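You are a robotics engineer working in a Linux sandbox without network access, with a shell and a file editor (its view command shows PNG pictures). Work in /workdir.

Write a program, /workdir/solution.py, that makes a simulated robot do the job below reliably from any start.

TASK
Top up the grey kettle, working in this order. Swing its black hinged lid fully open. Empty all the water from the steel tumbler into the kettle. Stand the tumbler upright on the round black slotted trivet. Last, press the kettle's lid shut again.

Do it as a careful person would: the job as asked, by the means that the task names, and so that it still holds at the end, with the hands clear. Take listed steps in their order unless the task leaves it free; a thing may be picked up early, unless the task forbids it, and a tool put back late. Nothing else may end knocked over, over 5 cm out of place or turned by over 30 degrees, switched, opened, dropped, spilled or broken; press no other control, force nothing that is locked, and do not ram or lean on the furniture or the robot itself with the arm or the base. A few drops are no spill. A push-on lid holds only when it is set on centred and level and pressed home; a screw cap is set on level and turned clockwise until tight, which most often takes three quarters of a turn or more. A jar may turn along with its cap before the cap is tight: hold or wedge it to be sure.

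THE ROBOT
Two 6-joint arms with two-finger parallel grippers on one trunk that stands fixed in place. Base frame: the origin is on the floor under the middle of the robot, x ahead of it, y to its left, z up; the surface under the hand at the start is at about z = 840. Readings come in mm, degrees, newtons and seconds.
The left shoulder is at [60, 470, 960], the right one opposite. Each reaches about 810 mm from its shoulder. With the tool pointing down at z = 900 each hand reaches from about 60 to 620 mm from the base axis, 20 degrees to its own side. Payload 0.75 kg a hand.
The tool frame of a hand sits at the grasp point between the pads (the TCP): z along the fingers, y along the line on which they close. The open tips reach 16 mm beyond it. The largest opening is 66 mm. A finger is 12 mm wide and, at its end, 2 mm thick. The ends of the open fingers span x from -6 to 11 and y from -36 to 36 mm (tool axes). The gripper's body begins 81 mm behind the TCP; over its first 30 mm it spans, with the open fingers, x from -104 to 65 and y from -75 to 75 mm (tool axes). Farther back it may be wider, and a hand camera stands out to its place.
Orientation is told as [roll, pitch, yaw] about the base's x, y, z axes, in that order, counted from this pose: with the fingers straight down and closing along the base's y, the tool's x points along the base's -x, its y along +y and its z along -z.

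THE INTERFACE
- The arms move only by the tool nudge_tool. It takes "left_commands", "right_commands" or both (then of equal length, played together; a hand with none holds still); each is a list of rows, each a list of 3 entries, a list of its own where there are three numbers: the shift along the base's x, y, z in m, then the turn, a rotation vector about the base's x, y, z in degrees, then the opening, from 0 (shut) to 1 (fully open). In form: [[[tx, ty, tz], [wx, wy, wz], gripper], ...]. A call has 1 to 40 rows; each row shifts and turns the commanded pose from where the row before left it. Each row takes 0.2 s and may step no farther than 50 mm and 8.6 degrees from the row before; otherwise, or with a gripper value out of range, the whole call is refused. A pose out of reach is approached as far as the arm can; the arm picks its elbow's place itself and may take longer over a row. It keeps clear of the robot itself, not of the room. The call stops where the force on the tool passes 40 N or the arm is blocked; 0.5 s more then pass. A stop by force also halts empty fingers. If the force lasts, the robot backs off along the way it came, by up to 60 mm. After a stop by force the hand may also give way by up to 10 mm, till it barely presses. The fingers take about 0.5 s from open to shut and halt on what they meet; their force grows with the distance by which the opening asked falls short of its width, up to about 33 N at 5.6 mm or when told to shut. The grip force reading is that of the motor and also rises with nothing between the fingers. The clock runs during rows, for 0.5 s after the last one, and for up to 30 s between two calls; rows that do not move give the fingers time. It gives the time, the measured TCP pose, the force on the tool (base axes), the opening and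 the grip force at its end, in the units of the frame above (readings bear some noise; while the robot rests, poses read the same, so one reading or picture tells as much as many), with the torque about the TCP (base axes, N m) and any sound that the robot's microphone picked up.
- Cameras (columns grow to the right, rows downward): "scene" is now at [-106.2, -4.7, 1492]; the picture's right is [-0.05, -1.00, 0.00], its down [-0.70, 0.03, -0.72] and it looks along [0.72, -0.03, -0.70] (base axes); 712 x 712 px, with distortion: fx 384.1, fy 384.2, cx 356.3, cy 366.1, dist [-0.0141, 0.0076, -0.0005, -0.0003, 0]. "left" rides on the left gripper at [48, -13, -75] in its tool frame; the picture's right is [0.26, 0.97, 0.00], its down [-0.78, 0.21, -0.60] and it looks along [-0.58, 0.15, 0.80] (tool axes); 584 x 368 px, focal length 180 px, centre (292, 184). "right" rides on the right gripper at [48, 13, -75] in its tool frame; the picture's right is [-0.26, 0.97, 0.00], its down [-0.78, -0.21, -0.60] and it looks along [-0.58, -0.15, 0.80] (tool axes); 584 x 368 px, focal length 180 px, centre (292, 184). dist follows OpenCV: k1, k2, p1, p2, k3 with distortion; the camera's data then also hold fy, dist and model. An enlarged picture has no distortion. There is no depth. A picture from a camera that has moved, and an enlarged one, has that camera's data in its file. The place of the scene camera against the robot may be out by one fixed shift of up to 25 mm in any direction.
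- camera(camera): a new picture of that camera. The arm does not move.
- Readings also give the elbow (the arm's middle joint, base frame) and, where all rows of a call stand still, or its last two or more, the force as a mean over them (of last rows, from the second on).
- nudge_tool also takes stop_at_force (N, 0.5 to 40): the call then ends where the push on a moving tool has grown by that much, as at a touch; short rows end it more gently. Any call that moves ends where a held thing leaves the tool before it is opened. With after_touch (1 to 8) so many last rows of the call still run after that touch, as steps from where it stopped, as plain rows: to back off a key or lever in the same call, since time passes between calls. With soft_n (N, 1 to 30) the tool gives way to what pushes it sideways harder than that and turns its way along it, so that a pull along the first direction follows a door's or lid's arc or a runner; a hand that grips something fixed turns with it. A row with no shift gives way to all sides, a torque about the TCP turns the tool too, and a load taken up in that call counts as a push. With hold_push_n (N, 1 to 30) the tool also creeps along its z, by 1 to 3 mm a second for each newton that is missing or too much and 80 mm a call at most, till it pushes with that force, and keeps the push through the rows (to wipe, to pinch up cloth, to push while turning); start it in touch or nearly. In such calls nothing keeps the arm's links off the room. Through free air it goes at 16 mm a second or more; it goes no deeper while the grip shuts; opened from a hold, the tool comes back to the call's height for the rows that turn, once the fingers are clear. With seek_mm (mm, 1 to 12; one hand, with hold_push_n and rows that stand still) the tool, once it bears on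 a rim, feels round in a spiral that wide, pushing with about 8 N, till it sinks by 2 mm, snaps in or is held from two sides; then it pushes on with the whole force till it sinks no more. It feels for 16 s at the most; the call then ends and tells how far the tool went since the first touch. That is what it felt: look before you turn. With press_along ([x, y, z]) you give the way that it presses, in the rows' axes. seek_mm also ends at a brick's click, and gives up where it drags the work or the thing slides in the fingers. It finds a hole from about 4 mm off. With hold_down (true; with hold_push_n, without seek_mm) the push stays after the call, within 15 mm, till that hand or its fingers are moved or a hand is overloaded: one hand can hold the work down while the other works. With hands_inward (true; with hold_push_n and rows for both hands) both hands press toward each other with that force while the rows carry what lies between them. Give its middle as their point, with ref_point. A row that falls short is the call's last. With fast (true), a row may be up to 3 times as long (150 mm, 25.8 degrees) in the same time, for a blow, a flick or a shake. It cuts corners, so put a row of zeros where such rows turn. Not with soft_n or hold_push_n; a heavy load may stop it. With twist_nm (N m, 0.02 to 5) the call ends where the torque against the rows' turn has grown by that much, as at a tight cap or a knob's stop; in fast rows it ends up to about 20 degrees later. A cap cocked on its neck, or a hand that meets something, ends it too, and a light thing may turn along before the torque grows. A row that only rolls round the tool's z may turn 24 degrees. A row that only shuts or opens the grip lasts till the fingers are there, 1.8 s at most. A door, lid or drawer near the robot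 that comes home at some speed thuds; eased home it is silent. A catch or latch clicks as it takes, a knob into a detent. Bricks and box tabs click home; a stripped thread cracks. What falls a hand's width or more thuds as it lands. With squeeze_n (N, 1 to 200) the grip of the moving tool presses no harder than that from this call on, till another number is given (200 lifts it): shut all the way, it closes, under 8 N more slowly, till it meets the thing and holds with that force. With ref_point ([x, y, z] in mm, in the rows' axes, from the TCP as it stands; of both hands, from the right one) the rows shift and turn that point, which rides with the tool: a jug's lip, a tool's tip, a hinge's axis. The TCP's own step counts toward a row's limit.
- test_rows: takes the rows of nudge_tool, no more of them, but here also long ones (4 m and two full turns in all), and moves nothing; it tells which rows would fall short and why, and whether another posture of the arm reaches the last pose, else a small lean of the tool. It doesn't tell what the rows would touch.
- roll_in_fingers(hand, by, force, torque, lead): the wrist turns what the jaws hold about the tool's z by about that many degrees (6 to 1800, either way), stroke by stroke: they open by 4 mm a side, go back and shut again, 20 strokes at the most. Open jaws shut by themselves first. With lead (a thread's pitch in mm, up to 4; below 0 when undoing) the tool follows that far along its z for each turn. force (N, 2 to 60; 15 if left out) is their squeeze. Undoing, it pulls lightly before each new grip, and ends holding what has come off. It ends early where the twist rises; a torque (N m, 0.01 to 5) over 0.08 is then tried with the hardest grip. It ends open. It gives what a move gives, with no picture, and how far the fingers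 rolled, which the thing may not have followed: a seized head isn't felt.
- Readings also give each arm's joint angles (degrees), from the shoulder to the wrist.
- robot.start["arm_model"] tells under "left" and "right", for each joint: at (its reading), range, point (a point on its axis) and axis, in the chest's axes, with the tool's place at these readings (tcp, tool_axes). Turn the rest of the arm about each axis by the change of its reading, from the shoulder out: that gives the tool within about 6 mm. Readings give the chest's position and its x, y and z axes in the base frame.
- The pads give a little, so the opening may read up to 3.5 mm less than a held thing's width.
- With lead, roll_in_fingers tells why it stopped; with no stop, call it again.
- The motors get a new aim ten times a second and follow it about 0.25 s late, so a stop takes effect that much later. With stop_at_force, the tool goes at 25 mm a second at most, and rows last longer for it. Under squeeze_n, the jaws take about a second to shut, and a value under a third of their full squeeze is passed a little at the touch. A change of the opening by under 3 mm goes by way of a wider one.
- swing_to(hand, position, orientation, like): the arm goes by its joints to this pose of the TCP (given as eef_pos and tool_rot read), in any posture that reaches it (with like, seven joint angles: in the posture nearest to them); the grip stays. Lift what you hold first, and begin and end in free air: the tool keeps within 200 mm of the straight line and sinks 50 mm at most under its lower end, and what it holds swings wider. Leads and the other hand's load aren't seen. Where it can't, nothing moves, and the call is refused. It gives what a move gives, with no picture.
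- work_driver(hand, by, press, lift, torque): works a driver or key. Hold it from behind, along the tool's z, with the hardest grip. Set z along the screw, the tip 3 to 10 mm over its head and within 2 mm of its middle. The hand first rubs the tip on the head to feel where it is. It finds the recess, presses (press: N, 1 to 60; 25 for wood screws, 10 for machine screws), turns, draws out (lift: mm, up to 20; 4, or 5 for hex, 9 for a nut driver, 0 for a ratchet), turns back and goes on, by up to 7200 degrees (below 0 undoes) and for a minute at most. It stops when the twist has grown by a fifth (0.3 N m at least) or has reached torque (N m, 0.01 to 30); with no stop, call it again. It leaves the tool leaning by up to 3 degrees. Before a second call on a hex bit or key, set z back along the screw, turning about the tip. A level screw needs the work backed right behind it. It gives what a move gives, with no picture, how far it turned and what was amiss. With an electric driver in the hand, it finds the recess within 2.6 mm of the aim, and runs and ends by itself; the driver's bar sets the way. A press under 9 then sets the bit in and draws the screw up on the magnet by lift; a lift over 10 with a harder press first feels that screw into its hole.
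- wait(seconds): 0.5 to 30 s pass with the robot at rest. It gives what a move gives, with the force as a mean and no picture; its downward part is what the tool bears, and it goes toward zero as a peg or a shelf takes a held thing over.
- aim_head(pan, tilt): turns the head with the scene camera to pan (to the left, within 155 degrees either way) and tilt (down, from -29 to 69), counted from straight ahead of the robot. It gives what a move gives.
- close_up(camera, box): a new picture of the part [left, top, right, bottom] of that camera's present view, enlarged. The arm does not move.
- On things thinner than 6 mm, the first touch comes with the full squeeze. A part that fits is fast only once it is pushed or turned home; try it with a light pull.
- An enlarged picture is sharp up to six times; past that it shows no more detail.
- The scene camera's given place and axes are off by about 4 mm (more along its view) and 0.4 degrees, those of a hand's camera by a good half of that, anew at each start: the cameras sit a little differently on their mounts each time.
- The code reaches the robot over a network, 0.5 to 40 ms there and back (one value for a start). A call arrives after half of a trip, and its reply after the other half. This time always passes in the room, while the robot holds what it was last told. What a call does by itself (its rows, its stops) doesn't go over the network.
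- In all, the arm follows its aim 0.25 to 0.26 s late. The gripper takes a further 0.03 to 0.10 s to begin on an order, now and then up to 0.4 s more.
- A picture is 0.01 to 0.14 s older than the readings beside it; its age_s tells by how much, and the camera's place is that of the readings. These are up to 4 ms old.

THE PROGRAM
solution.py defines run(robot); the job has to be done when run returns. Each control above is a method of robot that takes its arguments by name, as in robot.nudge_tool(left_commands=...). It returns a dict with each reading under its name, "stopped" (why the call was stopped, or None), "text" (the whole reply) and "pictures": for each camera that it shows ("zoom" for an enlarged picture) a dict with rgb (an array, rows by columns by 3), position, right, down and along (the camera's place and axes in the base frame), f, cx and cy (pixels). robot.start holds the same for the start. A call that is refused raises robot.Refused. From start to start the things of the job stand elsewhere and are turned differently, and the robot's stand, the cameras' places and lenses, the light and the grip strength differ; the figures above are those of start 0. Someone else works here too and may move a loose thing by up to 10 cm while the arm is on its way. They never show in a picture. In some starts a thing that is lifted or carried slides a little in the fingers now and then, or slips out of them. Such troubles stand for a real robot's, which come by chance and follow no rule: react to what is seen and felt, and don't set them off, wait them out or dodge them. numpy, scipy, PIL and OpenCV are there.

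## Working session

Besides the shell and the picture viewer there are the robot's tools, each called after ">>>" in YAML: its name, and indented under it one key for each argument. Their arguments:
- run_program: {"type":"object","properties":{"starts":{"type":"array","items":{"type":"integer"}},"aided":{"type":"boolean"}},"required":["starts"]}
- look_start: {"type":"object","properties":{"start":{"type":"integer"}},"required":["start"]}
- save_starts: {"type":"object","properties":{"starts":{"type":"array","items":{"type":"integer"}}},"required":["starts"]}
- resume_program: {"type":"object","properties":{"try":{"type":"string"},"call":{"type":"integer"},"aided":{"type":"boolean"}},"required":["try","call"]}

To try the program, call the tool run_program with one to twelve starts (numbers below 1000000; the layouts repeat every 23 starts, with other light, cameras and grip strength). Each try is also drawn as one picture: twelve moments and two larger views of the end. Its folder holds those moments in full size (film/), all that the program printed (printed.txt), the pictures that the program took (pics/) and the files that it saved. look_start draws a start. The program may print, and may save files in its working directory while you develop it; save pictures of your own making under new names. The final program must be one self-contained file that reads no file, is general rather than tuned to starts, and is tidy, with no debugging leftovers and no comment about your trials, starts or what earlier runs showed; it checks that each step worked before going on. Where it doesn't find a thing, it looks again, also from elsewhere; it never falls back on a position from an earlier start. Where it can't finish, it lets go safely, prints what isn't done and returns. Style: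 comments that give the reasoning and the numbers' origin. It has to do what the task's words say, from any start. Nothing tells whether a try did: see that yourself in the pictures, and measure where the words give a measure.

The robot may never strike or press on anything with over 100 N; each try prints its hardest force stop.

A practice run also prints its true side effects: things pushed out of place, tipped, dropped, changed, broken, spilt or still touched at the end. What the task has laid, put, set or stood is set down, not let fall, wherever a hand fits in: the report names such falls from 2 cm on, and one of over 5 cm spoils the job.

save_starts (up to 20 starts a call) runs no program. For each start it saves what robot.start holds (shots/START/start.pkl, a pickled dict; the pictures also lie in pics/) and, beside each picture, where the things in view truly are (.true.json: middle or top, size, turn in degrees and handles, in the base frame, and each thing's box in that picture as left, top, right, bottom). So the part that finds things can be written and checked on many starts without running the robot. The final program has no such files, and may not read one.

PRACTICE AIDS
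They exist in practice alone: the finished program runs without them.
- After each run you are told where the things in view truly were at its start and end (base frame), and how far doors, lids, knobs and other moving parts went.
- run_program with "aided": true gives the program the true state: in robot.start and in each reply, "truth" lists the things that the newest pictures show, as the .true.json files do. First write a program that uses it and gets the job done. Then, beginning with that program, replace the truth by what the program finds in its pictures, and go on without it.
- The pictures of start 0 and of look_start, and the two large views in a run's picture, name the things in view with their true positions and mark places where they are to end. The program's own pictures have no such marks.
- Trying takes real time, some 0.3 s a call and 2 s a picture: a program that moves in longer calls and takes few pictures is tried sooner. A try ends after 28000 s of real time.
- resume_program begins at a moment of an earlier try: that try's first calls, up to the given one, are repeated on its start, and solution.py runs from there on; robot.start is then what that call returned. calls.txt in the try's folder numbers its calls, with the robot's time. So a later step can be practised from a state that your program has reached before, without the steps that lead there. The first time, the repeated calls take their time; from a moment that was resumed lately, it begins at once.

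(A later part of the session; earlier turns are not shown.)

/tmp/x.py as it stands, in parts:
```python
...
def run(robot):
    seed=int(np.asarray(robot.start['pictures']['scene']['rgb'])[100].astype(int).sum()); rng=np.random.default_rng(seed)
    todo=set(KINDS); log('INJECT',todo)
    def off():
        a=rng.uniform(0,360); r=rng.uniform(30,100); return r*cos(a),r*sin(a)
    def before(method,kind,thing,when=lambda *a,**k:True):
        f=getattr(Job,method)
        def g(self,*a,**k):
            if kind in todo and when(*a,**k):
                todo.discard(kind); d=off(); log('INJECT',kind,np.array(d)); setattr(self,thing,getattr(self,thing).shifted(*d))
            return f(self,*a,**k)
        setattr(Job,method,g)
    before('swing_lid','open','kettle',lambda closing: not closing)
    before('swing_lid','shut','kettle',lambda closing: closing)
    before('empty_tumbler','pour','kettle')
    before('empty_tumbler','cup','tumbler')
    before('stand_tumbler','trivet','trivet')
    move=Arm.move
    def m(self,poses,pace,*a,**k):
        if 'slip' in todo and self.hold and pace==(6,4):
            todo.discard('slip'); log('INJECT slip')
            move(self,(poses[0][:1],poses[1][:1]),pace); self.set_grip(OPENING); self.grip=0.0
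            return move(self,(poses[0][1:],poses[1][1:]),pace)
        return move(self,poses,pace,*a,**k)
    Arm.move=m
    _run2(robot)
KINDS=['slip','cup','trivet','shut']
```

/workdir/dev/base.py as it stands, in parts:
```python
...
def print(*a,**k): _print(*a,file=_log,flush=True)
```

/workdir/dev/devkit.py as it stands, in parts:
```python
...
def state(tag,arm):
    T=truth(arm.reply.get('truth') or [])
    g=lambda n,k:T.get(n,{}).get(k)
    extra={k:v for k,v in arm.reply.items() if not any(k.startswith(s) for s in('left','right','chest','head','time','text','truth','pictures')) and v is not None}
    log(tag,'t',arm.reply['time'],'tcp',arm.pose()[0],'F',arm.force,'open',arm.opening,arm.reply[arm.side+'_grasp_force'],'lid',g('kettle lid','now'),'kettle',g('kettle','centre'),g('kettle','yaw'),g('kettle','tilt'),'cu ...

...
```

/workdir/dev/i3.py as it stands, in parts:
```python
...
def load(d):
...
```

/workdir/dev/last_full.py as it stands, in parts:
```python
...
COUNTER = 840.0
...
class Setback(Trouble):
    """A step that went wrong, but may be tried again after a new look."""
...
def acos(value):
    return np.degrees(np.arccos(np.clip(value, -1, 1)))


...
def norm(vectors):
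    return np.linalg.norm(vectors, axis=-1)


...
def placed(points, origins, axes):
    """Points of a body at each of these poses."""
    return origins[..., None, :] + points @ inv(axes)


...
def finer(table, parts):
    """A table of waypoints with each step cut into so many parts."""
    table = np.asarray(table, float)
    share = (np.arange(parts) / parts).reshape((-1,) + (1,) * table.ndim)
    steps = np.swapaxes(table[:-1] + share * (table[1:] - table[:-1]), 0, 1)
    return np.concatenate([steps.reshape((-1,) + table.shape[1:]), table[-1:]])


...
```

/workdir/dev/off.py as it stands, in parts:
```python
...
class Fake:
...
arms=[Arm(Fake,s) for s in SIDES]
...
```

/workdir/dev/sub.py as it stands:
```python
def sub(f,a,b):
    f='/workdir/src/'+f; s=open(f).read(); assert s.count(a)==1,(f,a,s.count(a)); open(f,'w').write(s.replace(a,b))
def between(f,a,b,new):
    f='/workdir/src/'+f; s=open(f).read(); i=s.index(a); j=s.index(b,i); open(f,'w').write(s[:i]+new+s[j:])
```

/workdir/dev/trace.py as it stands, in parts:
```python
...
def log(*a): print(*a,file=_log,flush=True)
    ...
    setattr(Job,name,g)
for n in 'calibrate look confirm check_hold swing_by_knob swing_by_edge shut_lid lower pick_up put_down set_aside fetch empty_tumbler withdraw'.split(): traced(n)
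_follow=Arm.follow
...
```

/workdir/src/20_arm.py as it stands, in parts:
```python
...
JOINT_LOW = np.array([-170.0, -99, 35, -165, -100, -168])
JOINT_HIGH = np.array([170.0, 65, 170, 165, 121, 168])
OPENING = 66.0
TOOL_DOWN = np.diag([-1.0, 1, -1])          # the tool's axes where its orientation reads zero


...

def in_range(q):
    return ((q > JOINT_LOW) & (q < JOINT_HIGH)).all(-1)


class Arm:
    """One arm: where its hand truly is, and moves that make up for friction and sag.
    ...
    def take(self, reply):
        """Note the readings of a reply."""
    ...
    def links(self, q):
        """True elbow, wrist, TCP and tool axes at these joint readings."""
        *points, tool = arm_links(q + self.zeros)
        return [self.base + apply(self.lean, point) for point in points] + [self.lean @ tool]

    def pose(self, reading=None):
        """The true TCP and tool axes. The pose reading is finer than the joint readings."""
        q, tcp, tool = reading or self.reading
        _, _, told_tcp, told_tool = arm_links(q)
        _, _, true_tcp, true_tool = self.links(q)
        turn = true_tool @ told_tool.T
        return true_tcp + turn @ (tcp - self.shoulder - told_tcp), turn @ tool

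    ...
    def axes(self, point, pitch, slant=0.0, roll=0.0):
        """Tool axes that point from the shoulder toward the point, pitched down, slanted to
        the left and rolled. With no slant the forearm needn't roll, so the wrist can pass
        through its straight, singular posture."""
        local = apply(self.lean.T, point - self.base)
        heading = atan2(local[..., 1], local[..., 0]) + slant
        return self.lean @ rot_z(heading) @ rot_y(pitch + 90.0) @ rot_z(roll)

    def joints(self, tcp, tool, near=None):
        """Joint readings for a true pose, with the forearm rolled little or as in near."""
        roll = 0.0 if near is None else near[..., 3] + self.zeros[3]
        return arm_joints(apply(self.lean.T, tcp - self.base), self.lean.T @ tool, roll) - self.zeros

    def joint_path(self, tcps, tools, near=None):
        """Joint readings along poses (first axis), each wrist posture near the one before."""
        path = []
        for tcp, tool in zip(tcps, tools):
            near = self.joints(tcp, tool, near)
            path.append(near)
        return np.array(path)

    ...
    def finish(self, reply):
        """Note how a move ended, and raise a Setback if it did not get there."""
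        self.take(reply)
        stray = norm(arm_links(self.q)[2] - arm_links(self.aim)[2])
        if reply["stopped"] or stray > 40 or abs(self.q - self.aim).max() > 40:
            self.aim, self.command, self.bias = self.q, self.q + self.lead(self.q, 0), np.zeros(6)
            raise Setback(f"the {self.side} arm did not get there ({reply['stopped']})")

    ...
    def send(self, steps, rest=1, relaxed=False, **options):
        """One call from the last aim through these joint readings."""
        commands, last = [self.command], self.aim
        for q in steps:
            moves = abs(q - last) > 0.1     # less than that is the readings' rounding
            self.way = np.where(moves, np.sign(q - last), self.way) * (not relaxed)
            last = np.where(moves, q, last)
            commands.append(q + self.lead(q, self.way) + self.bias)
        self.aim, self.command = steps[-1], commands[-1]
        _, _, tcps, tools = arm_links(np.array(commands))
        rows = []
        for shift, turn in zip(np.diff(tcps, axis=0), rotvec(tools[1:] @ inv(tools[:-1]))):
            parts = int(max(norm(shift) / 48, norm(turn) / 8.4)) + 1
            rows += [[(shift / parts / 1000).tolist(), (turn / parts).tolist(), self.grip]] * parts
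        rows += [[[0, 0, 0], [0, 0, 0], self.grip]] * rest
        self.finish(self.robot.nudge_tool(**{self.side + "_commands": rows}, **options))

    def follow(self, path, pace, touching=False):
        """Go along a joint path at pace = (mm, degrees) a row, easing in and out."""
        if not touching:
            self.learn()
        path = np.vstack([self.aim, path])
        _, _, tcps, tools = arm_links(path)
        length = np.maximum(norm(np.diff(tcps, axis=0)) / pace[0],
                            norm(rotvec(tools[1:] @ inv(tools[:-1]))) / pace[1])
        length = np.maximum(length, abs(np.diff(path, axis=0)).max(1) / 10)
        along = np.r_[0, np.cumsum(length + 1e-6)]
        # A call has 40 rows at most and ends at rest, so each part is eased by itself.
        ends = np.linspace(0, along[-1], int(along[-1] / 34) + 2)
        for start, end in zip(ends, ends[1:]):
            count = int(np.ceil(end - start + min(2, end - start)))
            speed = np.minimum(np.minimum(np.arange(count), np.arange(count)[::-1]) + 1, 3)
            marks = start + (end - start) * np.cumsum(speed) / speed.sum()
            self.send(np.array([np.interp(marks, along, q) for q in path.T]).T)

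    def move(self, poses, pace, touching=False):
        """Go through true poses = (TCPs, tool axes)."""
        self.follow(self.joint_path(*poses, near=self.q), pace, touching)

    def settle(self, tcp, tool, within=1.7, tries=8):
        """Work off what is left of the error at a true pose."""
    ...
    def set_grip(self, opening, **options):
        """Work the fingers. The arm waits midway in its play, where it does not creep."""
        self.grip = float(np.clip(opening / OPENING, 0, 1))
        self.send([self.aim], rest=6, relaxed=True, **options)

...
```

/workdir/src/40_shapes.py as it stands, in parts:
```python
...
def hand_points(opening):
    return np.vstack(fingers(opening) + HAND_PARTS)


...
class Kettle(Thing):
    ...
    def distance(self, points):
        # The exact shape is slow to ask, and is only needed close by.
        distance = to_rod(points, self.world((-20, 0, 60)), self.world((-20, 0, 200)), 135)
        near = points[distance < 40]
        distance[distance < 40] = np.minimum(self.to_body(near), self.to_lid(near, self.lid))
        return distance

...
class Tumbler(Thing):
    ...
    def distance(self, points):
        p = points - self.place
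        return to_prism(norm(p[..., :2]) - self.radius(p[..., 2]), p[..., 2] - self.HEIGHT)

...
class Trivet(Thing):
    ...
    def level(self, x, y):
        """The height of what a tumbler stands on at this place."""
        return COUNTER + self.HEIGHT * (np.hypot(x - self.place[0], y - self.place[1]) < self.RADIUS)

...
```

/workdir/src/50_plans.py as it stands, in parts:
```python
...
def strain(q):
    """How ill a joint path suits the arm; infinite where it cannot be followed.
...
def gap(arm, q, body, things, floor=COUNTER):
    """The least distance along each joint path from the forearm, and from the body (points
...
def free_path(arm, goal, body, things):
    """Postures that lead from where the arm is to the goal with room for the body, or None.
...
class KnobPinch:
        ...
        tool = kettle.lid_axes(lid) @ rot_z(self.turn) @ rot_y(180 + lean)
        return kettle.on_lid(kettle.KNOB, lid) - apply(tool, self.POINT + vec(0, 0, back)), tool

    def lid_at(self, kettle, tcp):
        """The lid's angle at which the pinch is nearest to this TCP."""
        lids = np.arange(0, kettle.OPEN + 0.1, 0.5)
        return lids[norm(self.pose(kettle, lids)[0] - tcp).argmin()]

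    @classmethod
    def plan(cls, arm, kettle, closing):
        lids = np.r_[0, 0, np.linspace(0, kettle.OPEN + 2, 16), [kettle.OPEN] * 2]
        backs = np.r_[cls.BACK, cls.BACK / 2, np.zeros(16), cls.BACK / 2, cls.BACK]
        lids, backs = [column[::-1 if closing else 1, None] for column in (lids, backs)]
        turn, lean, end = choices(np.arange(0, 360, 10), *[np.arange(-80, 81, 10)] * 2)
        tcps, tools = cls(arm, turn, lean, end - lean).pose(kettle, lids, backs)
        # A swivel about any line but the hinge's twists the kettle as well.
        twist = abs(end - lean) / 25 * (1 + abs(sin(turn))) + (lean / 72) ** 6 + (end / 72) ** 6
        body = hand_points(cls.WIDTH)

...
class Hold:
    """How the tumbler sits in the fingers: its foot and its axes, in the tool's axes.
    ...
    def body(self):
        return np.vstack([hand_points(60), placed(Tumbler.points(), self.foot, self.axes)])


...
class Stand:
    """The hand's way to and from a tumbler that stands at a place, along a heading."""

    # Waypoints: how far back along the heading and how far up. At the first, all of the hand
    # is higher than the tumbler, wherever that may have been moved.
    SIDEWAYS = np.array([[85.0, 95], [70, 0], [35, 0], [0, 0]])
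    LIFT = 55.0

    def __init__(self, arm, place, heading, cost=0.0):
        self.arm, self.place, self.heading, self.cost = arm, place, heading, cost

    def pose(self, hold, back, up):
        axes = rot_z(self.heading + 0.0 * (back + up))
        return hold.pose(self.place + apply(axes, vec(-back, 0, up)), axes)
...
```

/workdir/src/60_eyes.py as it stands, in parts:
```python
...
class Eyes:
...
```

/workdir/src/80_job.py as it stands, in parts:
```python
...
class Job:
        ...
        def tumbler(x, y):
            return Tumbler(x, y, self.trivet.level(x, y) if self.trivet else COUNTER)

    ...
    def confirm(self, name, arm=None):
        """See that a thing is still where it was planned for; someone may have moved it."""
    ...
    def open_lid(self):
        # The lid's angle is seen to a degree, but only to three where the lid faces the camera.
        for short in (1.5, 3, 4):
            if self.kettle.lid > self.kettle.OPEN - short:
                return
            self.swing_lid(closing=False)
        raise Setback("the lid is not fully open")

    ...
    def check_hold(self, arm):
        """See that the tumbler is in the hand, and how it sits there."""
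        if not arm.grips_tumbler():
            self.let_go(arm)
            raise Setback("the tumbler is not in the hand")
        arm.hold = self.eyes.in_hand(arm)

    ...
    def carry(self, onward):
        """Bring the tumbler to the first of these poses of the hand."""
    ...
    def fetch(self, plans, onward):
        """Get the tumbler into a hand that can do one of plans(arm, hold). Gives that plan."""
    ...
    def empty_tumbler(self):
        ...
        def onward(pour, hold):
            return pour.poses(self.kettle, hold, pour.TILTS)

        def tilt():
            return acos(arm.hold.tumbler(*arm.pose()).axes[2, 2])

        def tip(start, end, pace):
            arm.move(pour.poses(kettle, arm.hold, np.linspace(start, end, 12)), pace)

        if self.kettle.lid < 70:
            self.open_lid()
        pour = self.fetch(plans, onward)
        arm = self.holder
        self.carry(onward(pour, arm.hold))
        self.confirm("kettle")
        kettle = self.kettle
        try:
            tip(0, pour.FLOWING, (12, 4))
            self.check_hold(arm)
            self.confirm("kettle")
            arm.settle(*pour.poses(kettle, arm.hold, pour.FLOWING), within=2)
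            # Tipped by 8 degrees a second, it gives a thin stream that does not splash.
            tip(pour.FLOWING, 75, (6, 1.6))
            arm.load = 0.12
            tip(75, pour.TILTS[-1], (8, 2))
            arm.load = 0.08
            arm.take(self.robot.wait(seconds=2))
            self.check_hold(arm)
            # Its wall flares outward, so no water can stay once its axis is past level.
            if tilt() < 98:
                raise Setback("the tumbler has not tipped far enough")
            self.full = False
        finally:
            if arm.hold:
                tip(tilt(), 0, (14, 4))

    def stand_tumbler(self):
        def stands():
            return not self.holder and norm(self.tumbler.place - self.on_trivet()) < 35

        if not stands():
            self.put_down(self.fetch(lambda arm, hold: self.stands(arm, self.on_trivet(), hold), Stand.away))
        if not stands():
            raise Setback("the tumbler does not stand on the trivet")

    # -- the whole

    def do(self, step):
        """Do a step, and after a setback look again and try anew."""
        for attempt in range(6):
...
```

```bash
cd /workdir; grep -A3 "INJECT slip" runs/029_start*/log.txt | grep hold | cut -c1-170; grep -h "   ! \|BAD" runs/02[89]_*/log.txt | grep -v "click\|no way there" | cut -c1-200
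```

```text
runs/029_start10/log.txt-  hold 168 [ 6.7 46.5 28.3  1.5] open 57.3 tilt 0.3 err [-1.   0.1  2.6] true tilt 1
runs/029_start13/log.txt-  hold 155 [10.  46.4 27.3  0.8] open 57.7 tilt 1.1 err [ 1.9 -1.6  2.9] true tilt 1
runs/029_start18/log.txt-  hold 157 [15.3 45.6 28.  -0.4] open 57.3 tilt 0.3 err [1.3 0.7 7.2] true tilt 0
runs/029_start57/log.txt-  hold 171 [ 7.3 47.6 28.3  1. ] open 57.0 tilt 0.3 err [ 0.6 -0.   4.2] true tilt 0
runs/029_start6/log.txt-  hold 158 [11.9 50.6 26.8  0.7] open 57.0 tilt 1.3 err [ 0.3 -2.6  4.3] true tilt 1
runs/029_start61/log.txt-  hold 161 [13.  46.5 28.  -2.2] open 57.0 tilt 0.5 err [-5.3  2.9  3.2] true tilt 1
runs/029_start7/log.txt-  hold 164 [10.6 47.7 27.7  1. ] open 56.2 tilt 0.9 err [-2.7  3.   1.2] true tilt 1
runs/029_start9/log.txt-  hold 162 [12.  41.8 28.7  0.1] open 57.1 tilt 0.5 err [-7.5 -7.6  3.2] true tilt 0
   ! off the path right q [ -0.3 -21.1 137.3   2.3   4.5   0.8] meant [ -0.5 -22.1 137.3   7.    4.7  -4. ] tcp error [ 1.   0.3 -6. ] call 173
   ! off the path right q [ 29.8  17.  130.4   0.8 -30.1   2.3] meant [ 29.7  18.  130.6   1.  -30.2   2.3] tcp error [ 2.   2.1 10.1] call 212
    settle left calls 8 e 83 left [-0.5  0.8  4.1] 0.8 z [4.7 4.5 4.4 4.4 4.2 4.2 4.2 4.2 4.1] BAD
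   ! off the path left q [ -1.2 -22.8 138.2   4.5   2.8  -2.6] meant [ -1.6 -23.2 138.3  12.3   2.7 -10. ] tcp error [ 0.8  0.5 -1.8] call 174
   ! off the path left q [ -1.3 -22.6 138.7   3.2   2.5  -0.7] meant [ -1.4 -23.3 138.4   9.8   2.6  -7.4] tcp error [-0.2 -1.  -6.9] call 200
   ! off the path left q [  1.2 -21.6 138.6  -4.8   3.2   4.3] meant [  1.2 -22.3 138.4 -10.5   3.2  10.1] tcp error [-0.2  0.9 -6.6] call 159
   ! off the path left q [  1.6 -21.4 137.2 -15.4   5.   15.4] meant [  1.3 -22.2 137.6  -7.5   5.1   7.1] tcp error [ 3.1  0.2 -2.1] call 185
   ! off the path left q [-61.4  46.4  70.3  -5.9   5.    4.9] meant [-61.5  46.9  70.7  -1.5   5.2   0.6] tcp error [ 1.4 -2.5  9.5] call 199
   ! off the path right q [  -1.6  -22.   139.2 -147.9   -3.6  150.6] meant [  -1.4  -22.5  138.4 -160.4   -3.7  162.5] tcp error [-1.9  0.1 -8.9] call 190
   ! off the path right q [   4.5   10.5  140.5  107.7   50.5 -149.1] meant [   4.3   11.5  140.2  105.8   49.6 -148.3] tcp error [2.1 2.4 9.8] call 206
   ! off the path right q [ 36.1  15.5 116.9  -8.1   0.2   8.5] meant [ 36.2  15.4 117.   -1.9   0.1   2.1] tcp error [ 0.8 -0.5 -0.3] call 199
   ! off the path right q [ 35.9  15.9 117.2  -8.4  -0.6   8.7] meant [ 36.2  15.9 117.2   0.3  -0.6  -0.1] tcp error [ 0.4 -1.  -0.2] call 200
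   ! off the path right q [ 35.9  16.3 117.4  -6.2  -1.3   6.4] meant [ 36.2  16.4 117.4   1.2  -1.3  -1. ] tcp error [ 0.9 -1.   1.7] call 201
   ! off the path right q [ 36.   16.6 117.4   6.6  -2.7  -6.1] meant [ 36.2  17.5 117.7   1.5  -2.7  -1.2] tcp error [ 4.  -1.2  9.9] call 203
   ! off the path right q [  0.4 -22.  138.5   3.4   1.6   0. ] meant [  0.2 -22.6 138.1  -3.8   1.7   7.2] tcp error [-0.6  2.5 -7.2] call 169
   ! off the path right q [ 45.3  14.6  83.7 -21.6  18.9  27.3] meant [ 45.5  15.   84.3 -20.   18.9  25.7] tcp error [ 3.3 -2.8 10.1] call 173
   ! off the path right q [  0.2 -22.1 138.8   4.3   0.8  -1.1] meant [  0.  -22.3 138.4  -1.6   0.7   5. ] tcp error [-1.3  2.  -4.7] call 196
   ! off the path left q [  0.1 -21.4 137.6  -5.8   2.6   6. ] meant [ -0.3 -21.7 137.5   2.9   2.7  -2.7] tcp error [ 0.1  1.2 -2.6] call 180
   ! off the path left q [-47.6 -12.8 139.3   2.3   2.1  -2.4] meant [-47.6 -12.9 138.8  -1.8   2.7   2.2] tcp error [-0.3  1.3 -2.4] call 210
   ! off the path right q [62.8 40.  76.1  1.1  1.3  2.9] meant [63.  39.7 75.9 -4.2  1.6  8.2] tcp error [ 0.9 -0.9 -4. ] call 232
   ! off the path right q [ 56.2   3.1 102.6 -64.   31.2  92. ] meant [ 55.8   3.1 103.4 -61.9  31.5  89.6] tcp error [0.9 5.  9.7] call 235
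   ! off the path left q [-25.4  -7.9  98.7 -22.6 -14.6  -5.3] meant [-25.3  -7.   99.3 -21.4 -14.7  -6.1] tcp error [-4.6  2.6 11.6] call 273
   ! off the path left q [-66.1  15.8 104.5 -12.4  -0.5   9.1] meant [-65.9  15.8 104.5  -8.6  -0.9   5.1] tcp error [-1.4  0.2 -0.4] call 168
   ! moved 231 swing_to steel tumbler [ -6. -58.   0.] yaw -153.0 -153.0 nearest tcp 91 t 326.5
   ! moved 232 swing_to steel tumbler [ -2. -31.   0.] yaw -153.0 -152.0 nearest tcp 94 t 327.2
   ! off the path right q [ 37.1   8.3 123.   -2.3 -14.5  -3.7] meant [ 37.4   9.1 123.7  -2.9 -14.1  -3. ] tcp error [ 5.   0.  12.8] call 261
    settle left calls 8 e 82 left [0.1 0.6 2.8] 0.3 z [3.4 3.  2.9 3.  3.  3.  2.9 2.8 2.8] BAD
   ! off the path left q [-56.8  52.1  56.8   2.3   8.1  -0. ] meant [-57.   52.5  57.3   2.8   8.3  -0.4] tcp error [ 3.3 -0.3  9.9] call 206
   ! off the path left q [-29.4  12.7  72.6   2.1  68.3  -0.3] meant [-29.3  13.4  73.2   1.9  67.9  -0.1] tcp error [-0.9  0.2 10. ] call 256
   ! off the path left q [-62.7  22.9 112.9   3.1  -8.3   4.1] meant [-63.   23.7 113.3   3.2  -8.5   4. ] tcp error [ 3.9 -2.1  9.6] call 196
   ! refused 166 nudge_tool the rows must be a list of 1 to 40 entries
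   ! off the path right q [ -2.6 -22.5 142.6  -4.6 -19.6   6.6] meant [ -1.4 -21.7 142.6  -0.2 -20.7   2.5] tcp error [-2.3 -3.4  1.1] call 171
    settle right calls 8 e 80 left [-0.6 -1.4  5.4] 0.3 z [3.3 5.2 7.8 8.  7.4 6.6 4.6 5.1 5.4] BAD
   ! off the path right q [ -3.2 -20.7 143.2  -4.7 -23.8   6.8] meant [ -1.3 -20.7 143.6   0.6 -25.    1.7] tcp error [ 0.4 -6.4 -0.6] call 204
   ! moved 229 nudge_tool kettle [-4. -3.  0.] yaw 85.0 87.0 nearest tcp 174 t 327.6
   ! off the path left q [-28.4  23.5 109.3  37.1 -83.5 118.4] meant [-29.7  24.9 109.7  38.3 -83.3 117.4] tcp error [ 9.1 12.5 18. ] call 229
```

```bash
cd /workdir; grep -v "^      " runs/029_start18/log.txt | grep -B8 -A8 "moved 231" | cut -c1-250; sed -n 226,236p runs/029_start18/calls.txt; grep -v "^      " runs/025_start41/log.txt | grep -B5 "moved 214" | cut -c1-250; sed -n 210,217p runs/025_start41/calls.txt
```

```text
> set_aside left right call 206 t 285.4
> put_down Stand{'arm': 'left', 'place': [311.2, -53.3, 840.0], 'heading': -64.2, 'cost': 0.0} call 206 t 285.4
  hold 208 [ 5.2 40.8 27.1 -0.4] open 55.3 tilt 1.2 err [ 6.4  9.9 -4.5] true tilt 2
> lower left  call 208 t 296.0
    settle left calls 1 e 106 left [ 0.5 -1.1  0.4] 0.5 z [3.5 0.4] 
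<  lower True
  look 228 kettle [585.   31.4 840. ] h353.5 lid79.3 (err [ 7.8 -3.2  0. ] h-0.5 lid81.9) trivet [ 464.2 -182.8  840. ] (err [ 4.2 -2.8]) cup [311.6 -52.5 840. ] (err [ 5.6 -1.5  0.5] tilt 0) cpu 1.2
> pick_up Stand{'arm': 'right', 'place': [311.6, -52.5, 840.0], 'heading': 59.3, 'cost': 0.0} call 228 t 319.4
   ! moved 231 swing_to steel tumbler [ -6. -58.   0.] yaw -153.0 -153.0 nearest tcp 91 t 326.5
   ! moved 232 swing_to steel tumbler [ -2. -31.   0.] yaw -153.0 -152.0 nearest tcp 94 t 327.2
<! confirm raised Setback('the tumbler is not where it was') call 237
<! pick_up raised Setback('the tumbler is not where it was') call 237
<! fetch raised Setback('the tumbler is not where it was') call 237
  look 244 kettle [584.9  31.4 840. ] h353.5 lid79.2 (err [ 7.7 -3.2  0. ] h-0.5 lid81.9) trivet [ 464.2 -182.8  840. ] (err [ 4.2 -2.8]) cup [ 302.4 -141.3  840. ] (err [ 4.4 -1.3  0.5] tilt 0) cpu 0.8
> fetch   call 244 t 333.3
> pick_up Stand{'arm': 'right', 'place': [302.4, -141.3, 840.0], 'heading': 18.0, 'cost': 0.7} call 244 t 333.3
  confirm 249  cup [ 302.4 -141.3  840. ] (err [ 4.4 -1.3  0.5] tilt 0)
226 320.3 s close_up
227 320.4 s close_up
228 320.5 s close_up
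229 322.6 s nudge_tool
230 324.6 s swing_to
231 326.5 s swing_to
232 327.2 s swing_to
233 327.2 s close_up
234 327.3 s close_up
235 327.4 s close_up
236 327.7 s close_up
> lower left  call 191 t 269.0
    settle left calls 5 e 124 left [-0.5  0.6 -2.7] 0.2 z [ 0.  -0.5  1.7 -3.5  4.5 -2.7] BAD
<  lower True
  look 211 kettle [588.1  32.4 840. ] h351.3 lid79.4 (err [ 7.2 -2.   0. ] h-0.7 lid81.8) trivet [ 464.8 -182.   840. ] (err [ 4.8 -2. ]) cup [308.4  33.5 840. ] (err [ 6.4 -0.5  0.5] tilt 0) cpu 0.7
> pick_up Stand{'arm': 'right', 'place': [308.4, 33.5, 840.0], 'heading': 64.0, 'cost': 0.0} call 211 t 294.4
   ! moved 214 swing_to steel tumbler [ 66. -30.   0.] yaw -151.0 -151.0 nearest tcp 126 t 301.1
210 294.9 s close_up
211 295.0 s close_up
212 297.1 s nudge_tool
213 299.1 s swing_to
214 301.1 s swing_to
215 301.1 s close_up
216 301.2 s close_up
217 301.3 s close_up
```

```bash
cd /workdir; python3 - <<'EOF'
exec(open('/workdir/dev/i3.py').read().split("if __name__")[0])
for d,place,h in (('runs/029_start18',(311.6,-52.5),59.3),('runs/025_start41',(308.4,33.5),64.0)):
    job=load(d); arm=arms[1]; arm.take(Fake.start); cup=Tumbler(*place)
    st=Stand(arm,cup.place,h); goal=arm.joints(*st.pose(Hold(),*st.SIDEWAYS[0]))
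    path=free_path(arm,goal,hand_points(66),[job.kettle,job.trivet,cup]); print(path)
    for q in finer(np.vstack([arm.q,path]),5):
        _,_,tcp,tool=arm.links(q); P=placed(hand_points(66),tcp,tool)
        print(q,tcp,round(cup.distance(P).min()),'lowest',round(P[:,2].min()))
EOF
grep -l "tumbler is not where" runs/*/printed.txt
```

```text
[[  0.  -19.3  90.7   0.1 108.9   0.1]
 [ 60.9  -8.8 141.3  -3.1 -14.1  -2.8]
 [ 60.9  -8.8 141.3  -3.1 -14.1  -2.8]]
[  0.  -19.3  90.7   0.1 108.9   0.1] [ 303.8 -468.1 1160.2] 401 lowest 1141
[  0.  -19.3  90.7   0.1 108.9   0.1] [ 303.8 -468.1 1160.2] 401 lowest 1141
[  0.  -19.3  90.7   0.1 108.9   0.1] [ 303.8 -468.1 1160.2] 401 lowest 1141
[  0.  -19.3  90.7   0.1 108.9   0.1] [ 303.8 -468.1 1160.2] 401 lowest 1141
[  0.  -19.3  90.7   0.1 108.9   0.1] [ 303.8 -468.1 1160.2] 401 lowest 1141
[  0.  -19.3  90.7   0.1 108.9   0.1] [ 303.8 -468.1 1160.2] 401 lowest 1141
[ 12.2 -17.2 100.8  -0.5  84.3  -0.5] [ 364.3 -406.3 1104. ] 322 lowest 1084
[ 24.4 -15.1 110.9  -1.2  59.7  -1.1] [ 393.  -326.6 1054.9] 236 lowest 1034
[ 36.6 -13.  121.1  -1.8  35.1  -1.7] [ 385.3 -242.9 1015.3] 145 lowest 996
[ 48.7 -10.9 131.2  -2.5  10.5  -2.2] [ 342.6 -169.5  986.9] 61 lowest 969
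[ 60.9  -8.8 141.3  -3.1 -14.1  -2.8] [ 271.8 -119.6  971. ] 42 lowest 948
[ 60.9  -8.8 141.3  -3.1 -14.1  -2.8] [ 271.8 -119.6  971. ] 42 lowest 948
[ 60.9  -8.8 141.3  -3.1 -14.1  -2.8] [ 271.8 -119.6  971. ] 42 lowest 948
[ 60.9  -8.8 141.3  -3.1 -14.1  -2.8] [ 271.8 -119.6  971. ] 42 lowest 948
[ 60.9  -8.8 141.3  -3.1 -14.1  -2.8] [ 271.8 -119.6  971. ] 42 lowest 948
[ 60.9  -8.8 141.3  -3.1 -14.1  -2.8] [ 271.8 -119.6  971. ] 42 lowest 948
[[ 31.6 -12.4 101.3  -1.   72.8  -0.7]
 [ 65.5   3.7 126.2  -3.5 -11.4  -2.4]
 [ 65.5   3.7 126.2  -3.5 -11.4  -2.4]]
[  0.  -19.3  90.7   0.1 108.9   0.1] [ 302.5 -467.4 1159.9] 476 lowest 1141
[  6.3 -17.9  92.8  -0.1 101.7  -0.1] [ 325.9 -439.  1143.7] 443 lowest 1124
[ 12.7 -16.5  95.   -0.3  94.5  -0.2] [ 344.7 -405.8 1127.9] 408 lowest 1108
[ 19.  -15.2  97.1  -0.6  87.2  -0.4] [ 358.1 -368.7 1112.6] 369 lowest 1092
[ 25.3 -13.8  99.2  -0.8  80.   -0.5] [ 365.3 -328.5 1097.7] 328 lowest 1077
[ 31.6 -12.4 101.3  -1.   72.8  -0.7] [ 366.  -286.4 1083.4] 285 lowest 1063
[ 38.4  -9.2 106.3  -1.5  55.9  -1. ] [ 377.7 -228.1 1052.3] 222 lowest 1032
[ 45.2  -6.  111.3  -2.   39.1  -1.4] [ 373.3 -170.4 1025.1] 160 lowest 1005
[ 51.9  -2.8 116.2  -2.5  22.2  -1.7] [ 353.6 -117.  1002.2] 100 lowest 984
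[ 58.7   0.5 121.2  -3.    5.4  -2.1] [319.7 -71.3 984.1] 53 lowest 967
[ 65.5   3.7 126.2  -3.5 -11.4  -2.4] [274.2 -36.6 971. ] 42 lowest 948
[ 65.5   3.7 126.2  -3.5 -11.4  -2.4] [274.2 -36.6 971. ] 42 lowest 948
[ 65.5   3.7 126.2  -3.5 -11.4  -2.4] [274.2 -36.6 971. ] 42 lowest 948
[ 65.5   3.7 126.2  -3.5 -11.4  -2.4] [274.2 -36.6 971. ] 42 lowest 948
[ 65.5   3.7 126.2  -3.5 -11.4  -2.4] [274.2 -36.6 971. ] 42 lowest 948
[ 65.5   3.7 126.2  -3.5 -11.4  -2.4] [274.2 -36.6 971. ] 42 lowest 948
runs/025_start41/printed.txt
runs/029_start10/printed.txt
runs/029_start13/printed.txt
runs/029_start18/printed.txt
runs/029_start57/printed.txt
runs/029_start6/printed.txt
runs/029_start61/printed.txt
runs/029_start7/printed.txt
runs/029_start9/printed.txt
```

```bash
cd /workdir; cat > /tmp/e6.py <<'EOF'
exec(open('/workdir/dev/sub.py').read())
sub('20_arm.py','''def in_range(q):
    return ((q > JOINT_LOW) & (q < JOINT_HIGH)).all(-1)
''','''def in_range(q, slack=0):
    return ((q > JOINT_LOW - slack) & (q < JOINT_HIGH + slack)).all(-1)
''')
sub('20_arm.py','''        self.finish(self.robot.nudge_tool(**{self.side + "_commands": rows}, **options))
''','''        for first in range(0, len(rows), MOST_ROWS):
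            part = {self.side + "_commands": rows[first:first + MOST_ROWS]}
            reply = self.robot.nudge_tool(**part, **options)
            if reply["stopped"]:
                break
        self.finish(reply)
''')
sub('20_arm.py','''OPENING = 66.0
''','''OPENING = 66.0
MOST_ROWS = 40                              # in one call
''')
sub('20_arm.py','''        # A call has 40 rows at most and ends at rest, so each part is eased by itself.
        ends = np.linspace(0, along[-1], int(along[-1] / 34) + 2)
''','''        # A call ends at rest, so each call's part is eased by itself, which takes spare rows.
        ends = np.linspace(0, along[-1], int(along[-1] / (MOST_ROWS - 6)) + 2)
''')
sub('20_arm.py','''        """Go through true poses = (TCPs, tool axes)."""
        self.follow(self.joint_path(*poses, near=self.q), pace, touching)
''','''        """Go through true poses = (TCPs, tool axes), unless a joint would pass its stop. A roll
        that goes beyond half a turn shows as a jump, and would turn the hand the wrong way."""
        path = self.joint_path(*poses, near=self.q)
        if not in_range(path, 8).all() or abs(np.diff([self.q, *path], axis=0)).max() > 120:
            raise Setback(f"the {self.side} arm cannot go that way from its posture")
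        self.follow(path, pace, touching)
''')
sub('50_plans.py','''    SIDEWAYS = np.array([[85.0, 95],''','''    SIDEWAYS = np.array([[85.0, 110],''')
sub('50_plans.py','''    @classmethod
    def plans(cls, arm, kettle, hold):
        """The best few ways to pour''','''    def suits(self, kettle, tilt):
        """Whether the arm can still go on from this tilt, with the tumbler as it sits now."""
        arm = self.arm
        poses = self.poses(kettle, arm.hold, self.TILTS[self.TILTS >= tilt])
        q = np.vstack([arm.q, arm.joint_path(*poses, near=arm.q)])[:, None]
        return strain(q)[0] < np.inf and gap(arm, q[1:], arm.hold.body(), [kettle])[0] > 4

    @classmethod
    def plans(cls, arm, kettle, hold):
        """The best few ways to pour''')
between('80_job.py','''        def tilt():
            return acos(''','''    def stand_tumbler(self):''','''        if self.kettle.lid < 70:
            self.open_lid()
        pour = self.fetch(plans, onward)
        self.carry(onward(pour, pour.arm.hold))
        self.tip_out(pour)

    def tip_out(self, pour):
        arm, trail = pour.arm, [pour.arm.q]

        def check(tilt):
            self.confirm("kettle")
            if not pour.suits(self.kettle, tilt):
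                raise Setback("the tumbler has slid in the fingers")

        def tip(start, end, pace):
            poses = pour.poses(self.kettle, arm.hold, np.linspace(start, end, 12))
            trail.extend(arm.joint_path(*poses, near=arm.q))
            arm.move(poses, pace)

        try:
            check(0)
            tip(0, pour.FLOWING, (12, 4))
            self.check_hold(arm)
            check(pour.FLOWING)
            tip(pour.FLOWING, pour.FLOWING + 1, (6, 2))
            arm.settle(*pour.poses(self.kettle, arm.hold, pour.FLOWING + 1), within=2)
            # Tipped by 8 degrees a second, it gives a thin stream that does not splash.
            tip(pour.FLOWING + 1, 75, (6, 1.6))
            arm.load = 0.12
            tip(75, pour.TILTS[-1], (8, 2))
            arm.load = 0.08
            arm.take(self.robot.wait(seconds=2))
            self.check_hold(arm)
            # Its wall flares outward, so no water can stay once its axis is past level.
            if acos(arm.hold.tumbler(*arm.pose()).axes[2, 2]) < 98:
                raise Setback("the tumbler has not tipped far enough")
            self.full = False
        finally:
            # The joints can always go back the way they came, however the tumbler has slid.
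            arm.follow(trail[norm(np.array(trail) - arm.q).argmin()::-1], (14, 4))

''')
EOF
python3 /tmp/e6.py; sed -n '/def empty_tumbler/,/def stand_tumbler/p' src/80_job.py
```

```text
    def empty_tumbler(self):
        def plans(arm, hold):
            pours = Pour.plans(arm, self.kettle, hold)
            # An arm that cannot reach the trivet afterwards has to pass the tumbler on.
            puts = [stand.cost for stand in self.stands(arm, self.on_trivet(), hold)]
            for pour in pours:
                pour.cost += min(puts + [4])
            return pours

        def onward(pour, hold):
            return pour.poses(self.kettle, hold, pour.TILTS)

        if self.kettle.lid < 70:
            self.open_lid()
        pour = self.fetch(plans, onward)
        self.carry(onward(pour, pour.arm.hold))
        self.tip_out(pour)

    def tip_out(self, pour):
        arm, trail = pour.arm, [pour.arm.q]

        def check(tilt):
            self.confirm("kettle")
            if not pour.suits(self.kettle, tilt):
                raise Setback("the tumbler has slid in the fingers")

        def tip(start, end, pace):
            poses = pour.poses(self.kettle, arm.hold, np.linspace(start, end, 12))
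            trail.extend(arm.joint_path(*poses, near=arm.q))
            arm.move(poses, pace)

        try:
            check(0)
            tip(0, pour.FLOWING, (12, 4))
            self.check_hold(arm)
            check(pour.FLOWING)
            tip(pour.FLOWING, pour.FLOWING + 1, (6, 2))
            arm.settle(*pour.poses(self.kettle, arm.hold, pour.FLOWING + 1), within=2)
            # Tipped by 8 degrees a second, it gives a thin stream that does not splash.
            tip(pour.FLOWING + 1, 75, (6, 1.6))
            arm.load = 0.12
            tip(75, pour.TILTS[-1], (8, 2))
            arm.load = 0.08
            arm.take(self.robot.wait(seconds=2))
            self.check_hold(arm)
            # Its wall flares outward, so no water can stay once its axis is past level.
            if acos(arm.hold.tumbler(*arm.pose()).axes[2, 2]) < 98:
                raise Setback("the tumbler has not tipped far enough")
            self.full = False
        finally:
            # The joints can always go back the way they came, however the tumbler has slid.
            arm.follow(trail[norm(np.array(trail) - arm.q).argmin()::-1], (14, 4))

    def stand_tumbler(self):
```

```bash
cd /workdir; cat > /tmp/e7.py <<'EOF'
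exec(open('/workdir/dev/sub.py').read())
sub('80_job.py','''            tip(pour.FLOWING, pour.FLOWING + 1, (6, 2))
            arm.settle(*pour.poses(self.kettle, arm.hold, pour.FLOWING + 1), within=2)
''','''            tip(pour.FLOWING, pour.FLOWING, (6, 2))     # to where these last looks put it
            arm.settle(*pour.poses(self.kettle, arm.hold, pour.FLOWING), within=2)
''')
sub('80_job.py','''tip(pour.FLOWING + 1, 75, (6, 1.6))''','''tip(pour.FLOWING, 75, (6, 1.6))''')
sub('50_plans.py','''arm.hold.body(), [kettle])[0] > 4''','''arm.hold.body(), [kettle])[0] > 0''')
s=open('/workdir/dev/inject.py').read()
s=s.replace('''    Arm.move=m
''','''    def m2(self,poses,pace,*a,**k):
        if 'out' in todo and self.hold and pace==(6,4):
            todo.discard('out'); log('INJECT out'); tcp,tool=poses[0][:1]-[0,0,7],poses[1][:1]
            move(self,(tcp,tool),pace); self.set_grip(OPENING); back=tool[0][:,2]*[1,1,0]; back=back/norm(back)
            move(self,(tcp-55*back,tool),pace); self.set_grip(0); return
        return m(self,poses,pace,*a,**k)
    Arm.move=m2
    in_hand=Eyes.in_hand; late=rng.random()<.6; delta=np.array([-5,-20,16,0.]) if rng.random()<.5 else np.array([-5,-10,-14,0.]); state={}
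    def ih(self,arm):
        if 'swivel' not in todo: return in_hand(self,arm)
        t=arm.hold.tumbler(*arm.pose()); high=t.place[2]>COUNTER+150
        if (high and not late) or acos(t.axes[2,2])>30:
            todo.discard('swivel'); log('INJECT swivel shows, late',late,delta); return in_hand(self,arm)
        return Hold(*Hold().numbers+delta) if state.get('pour') else in_hand(self,arm)
    Eyes.in_hand=ih
    fetch=Job.fetch; aside=Job.set_aside
    def f2(self,*a):
        state['pour']=self.full; return fetch(self,*a)
    def a2(self,*a):
        state['pour']=False; r=aside(self,*a); state['pour']=self.full; return r
    Job.fetch=f2; Job.set_aside=a2
''')
open('/workdir/dev/inject.py','w').write(s)
EOF
python3 /tmp/e7.py; sed -i 's/ put_down set_aside/ put_down tip_out set_aside/' dev/trace.py; (cat dev/inject.py; echo "KINDS=['out','swivel']") > /tmp/x.py; dev/mk.sh /tmp/x.py
```

```text
(no output)
```

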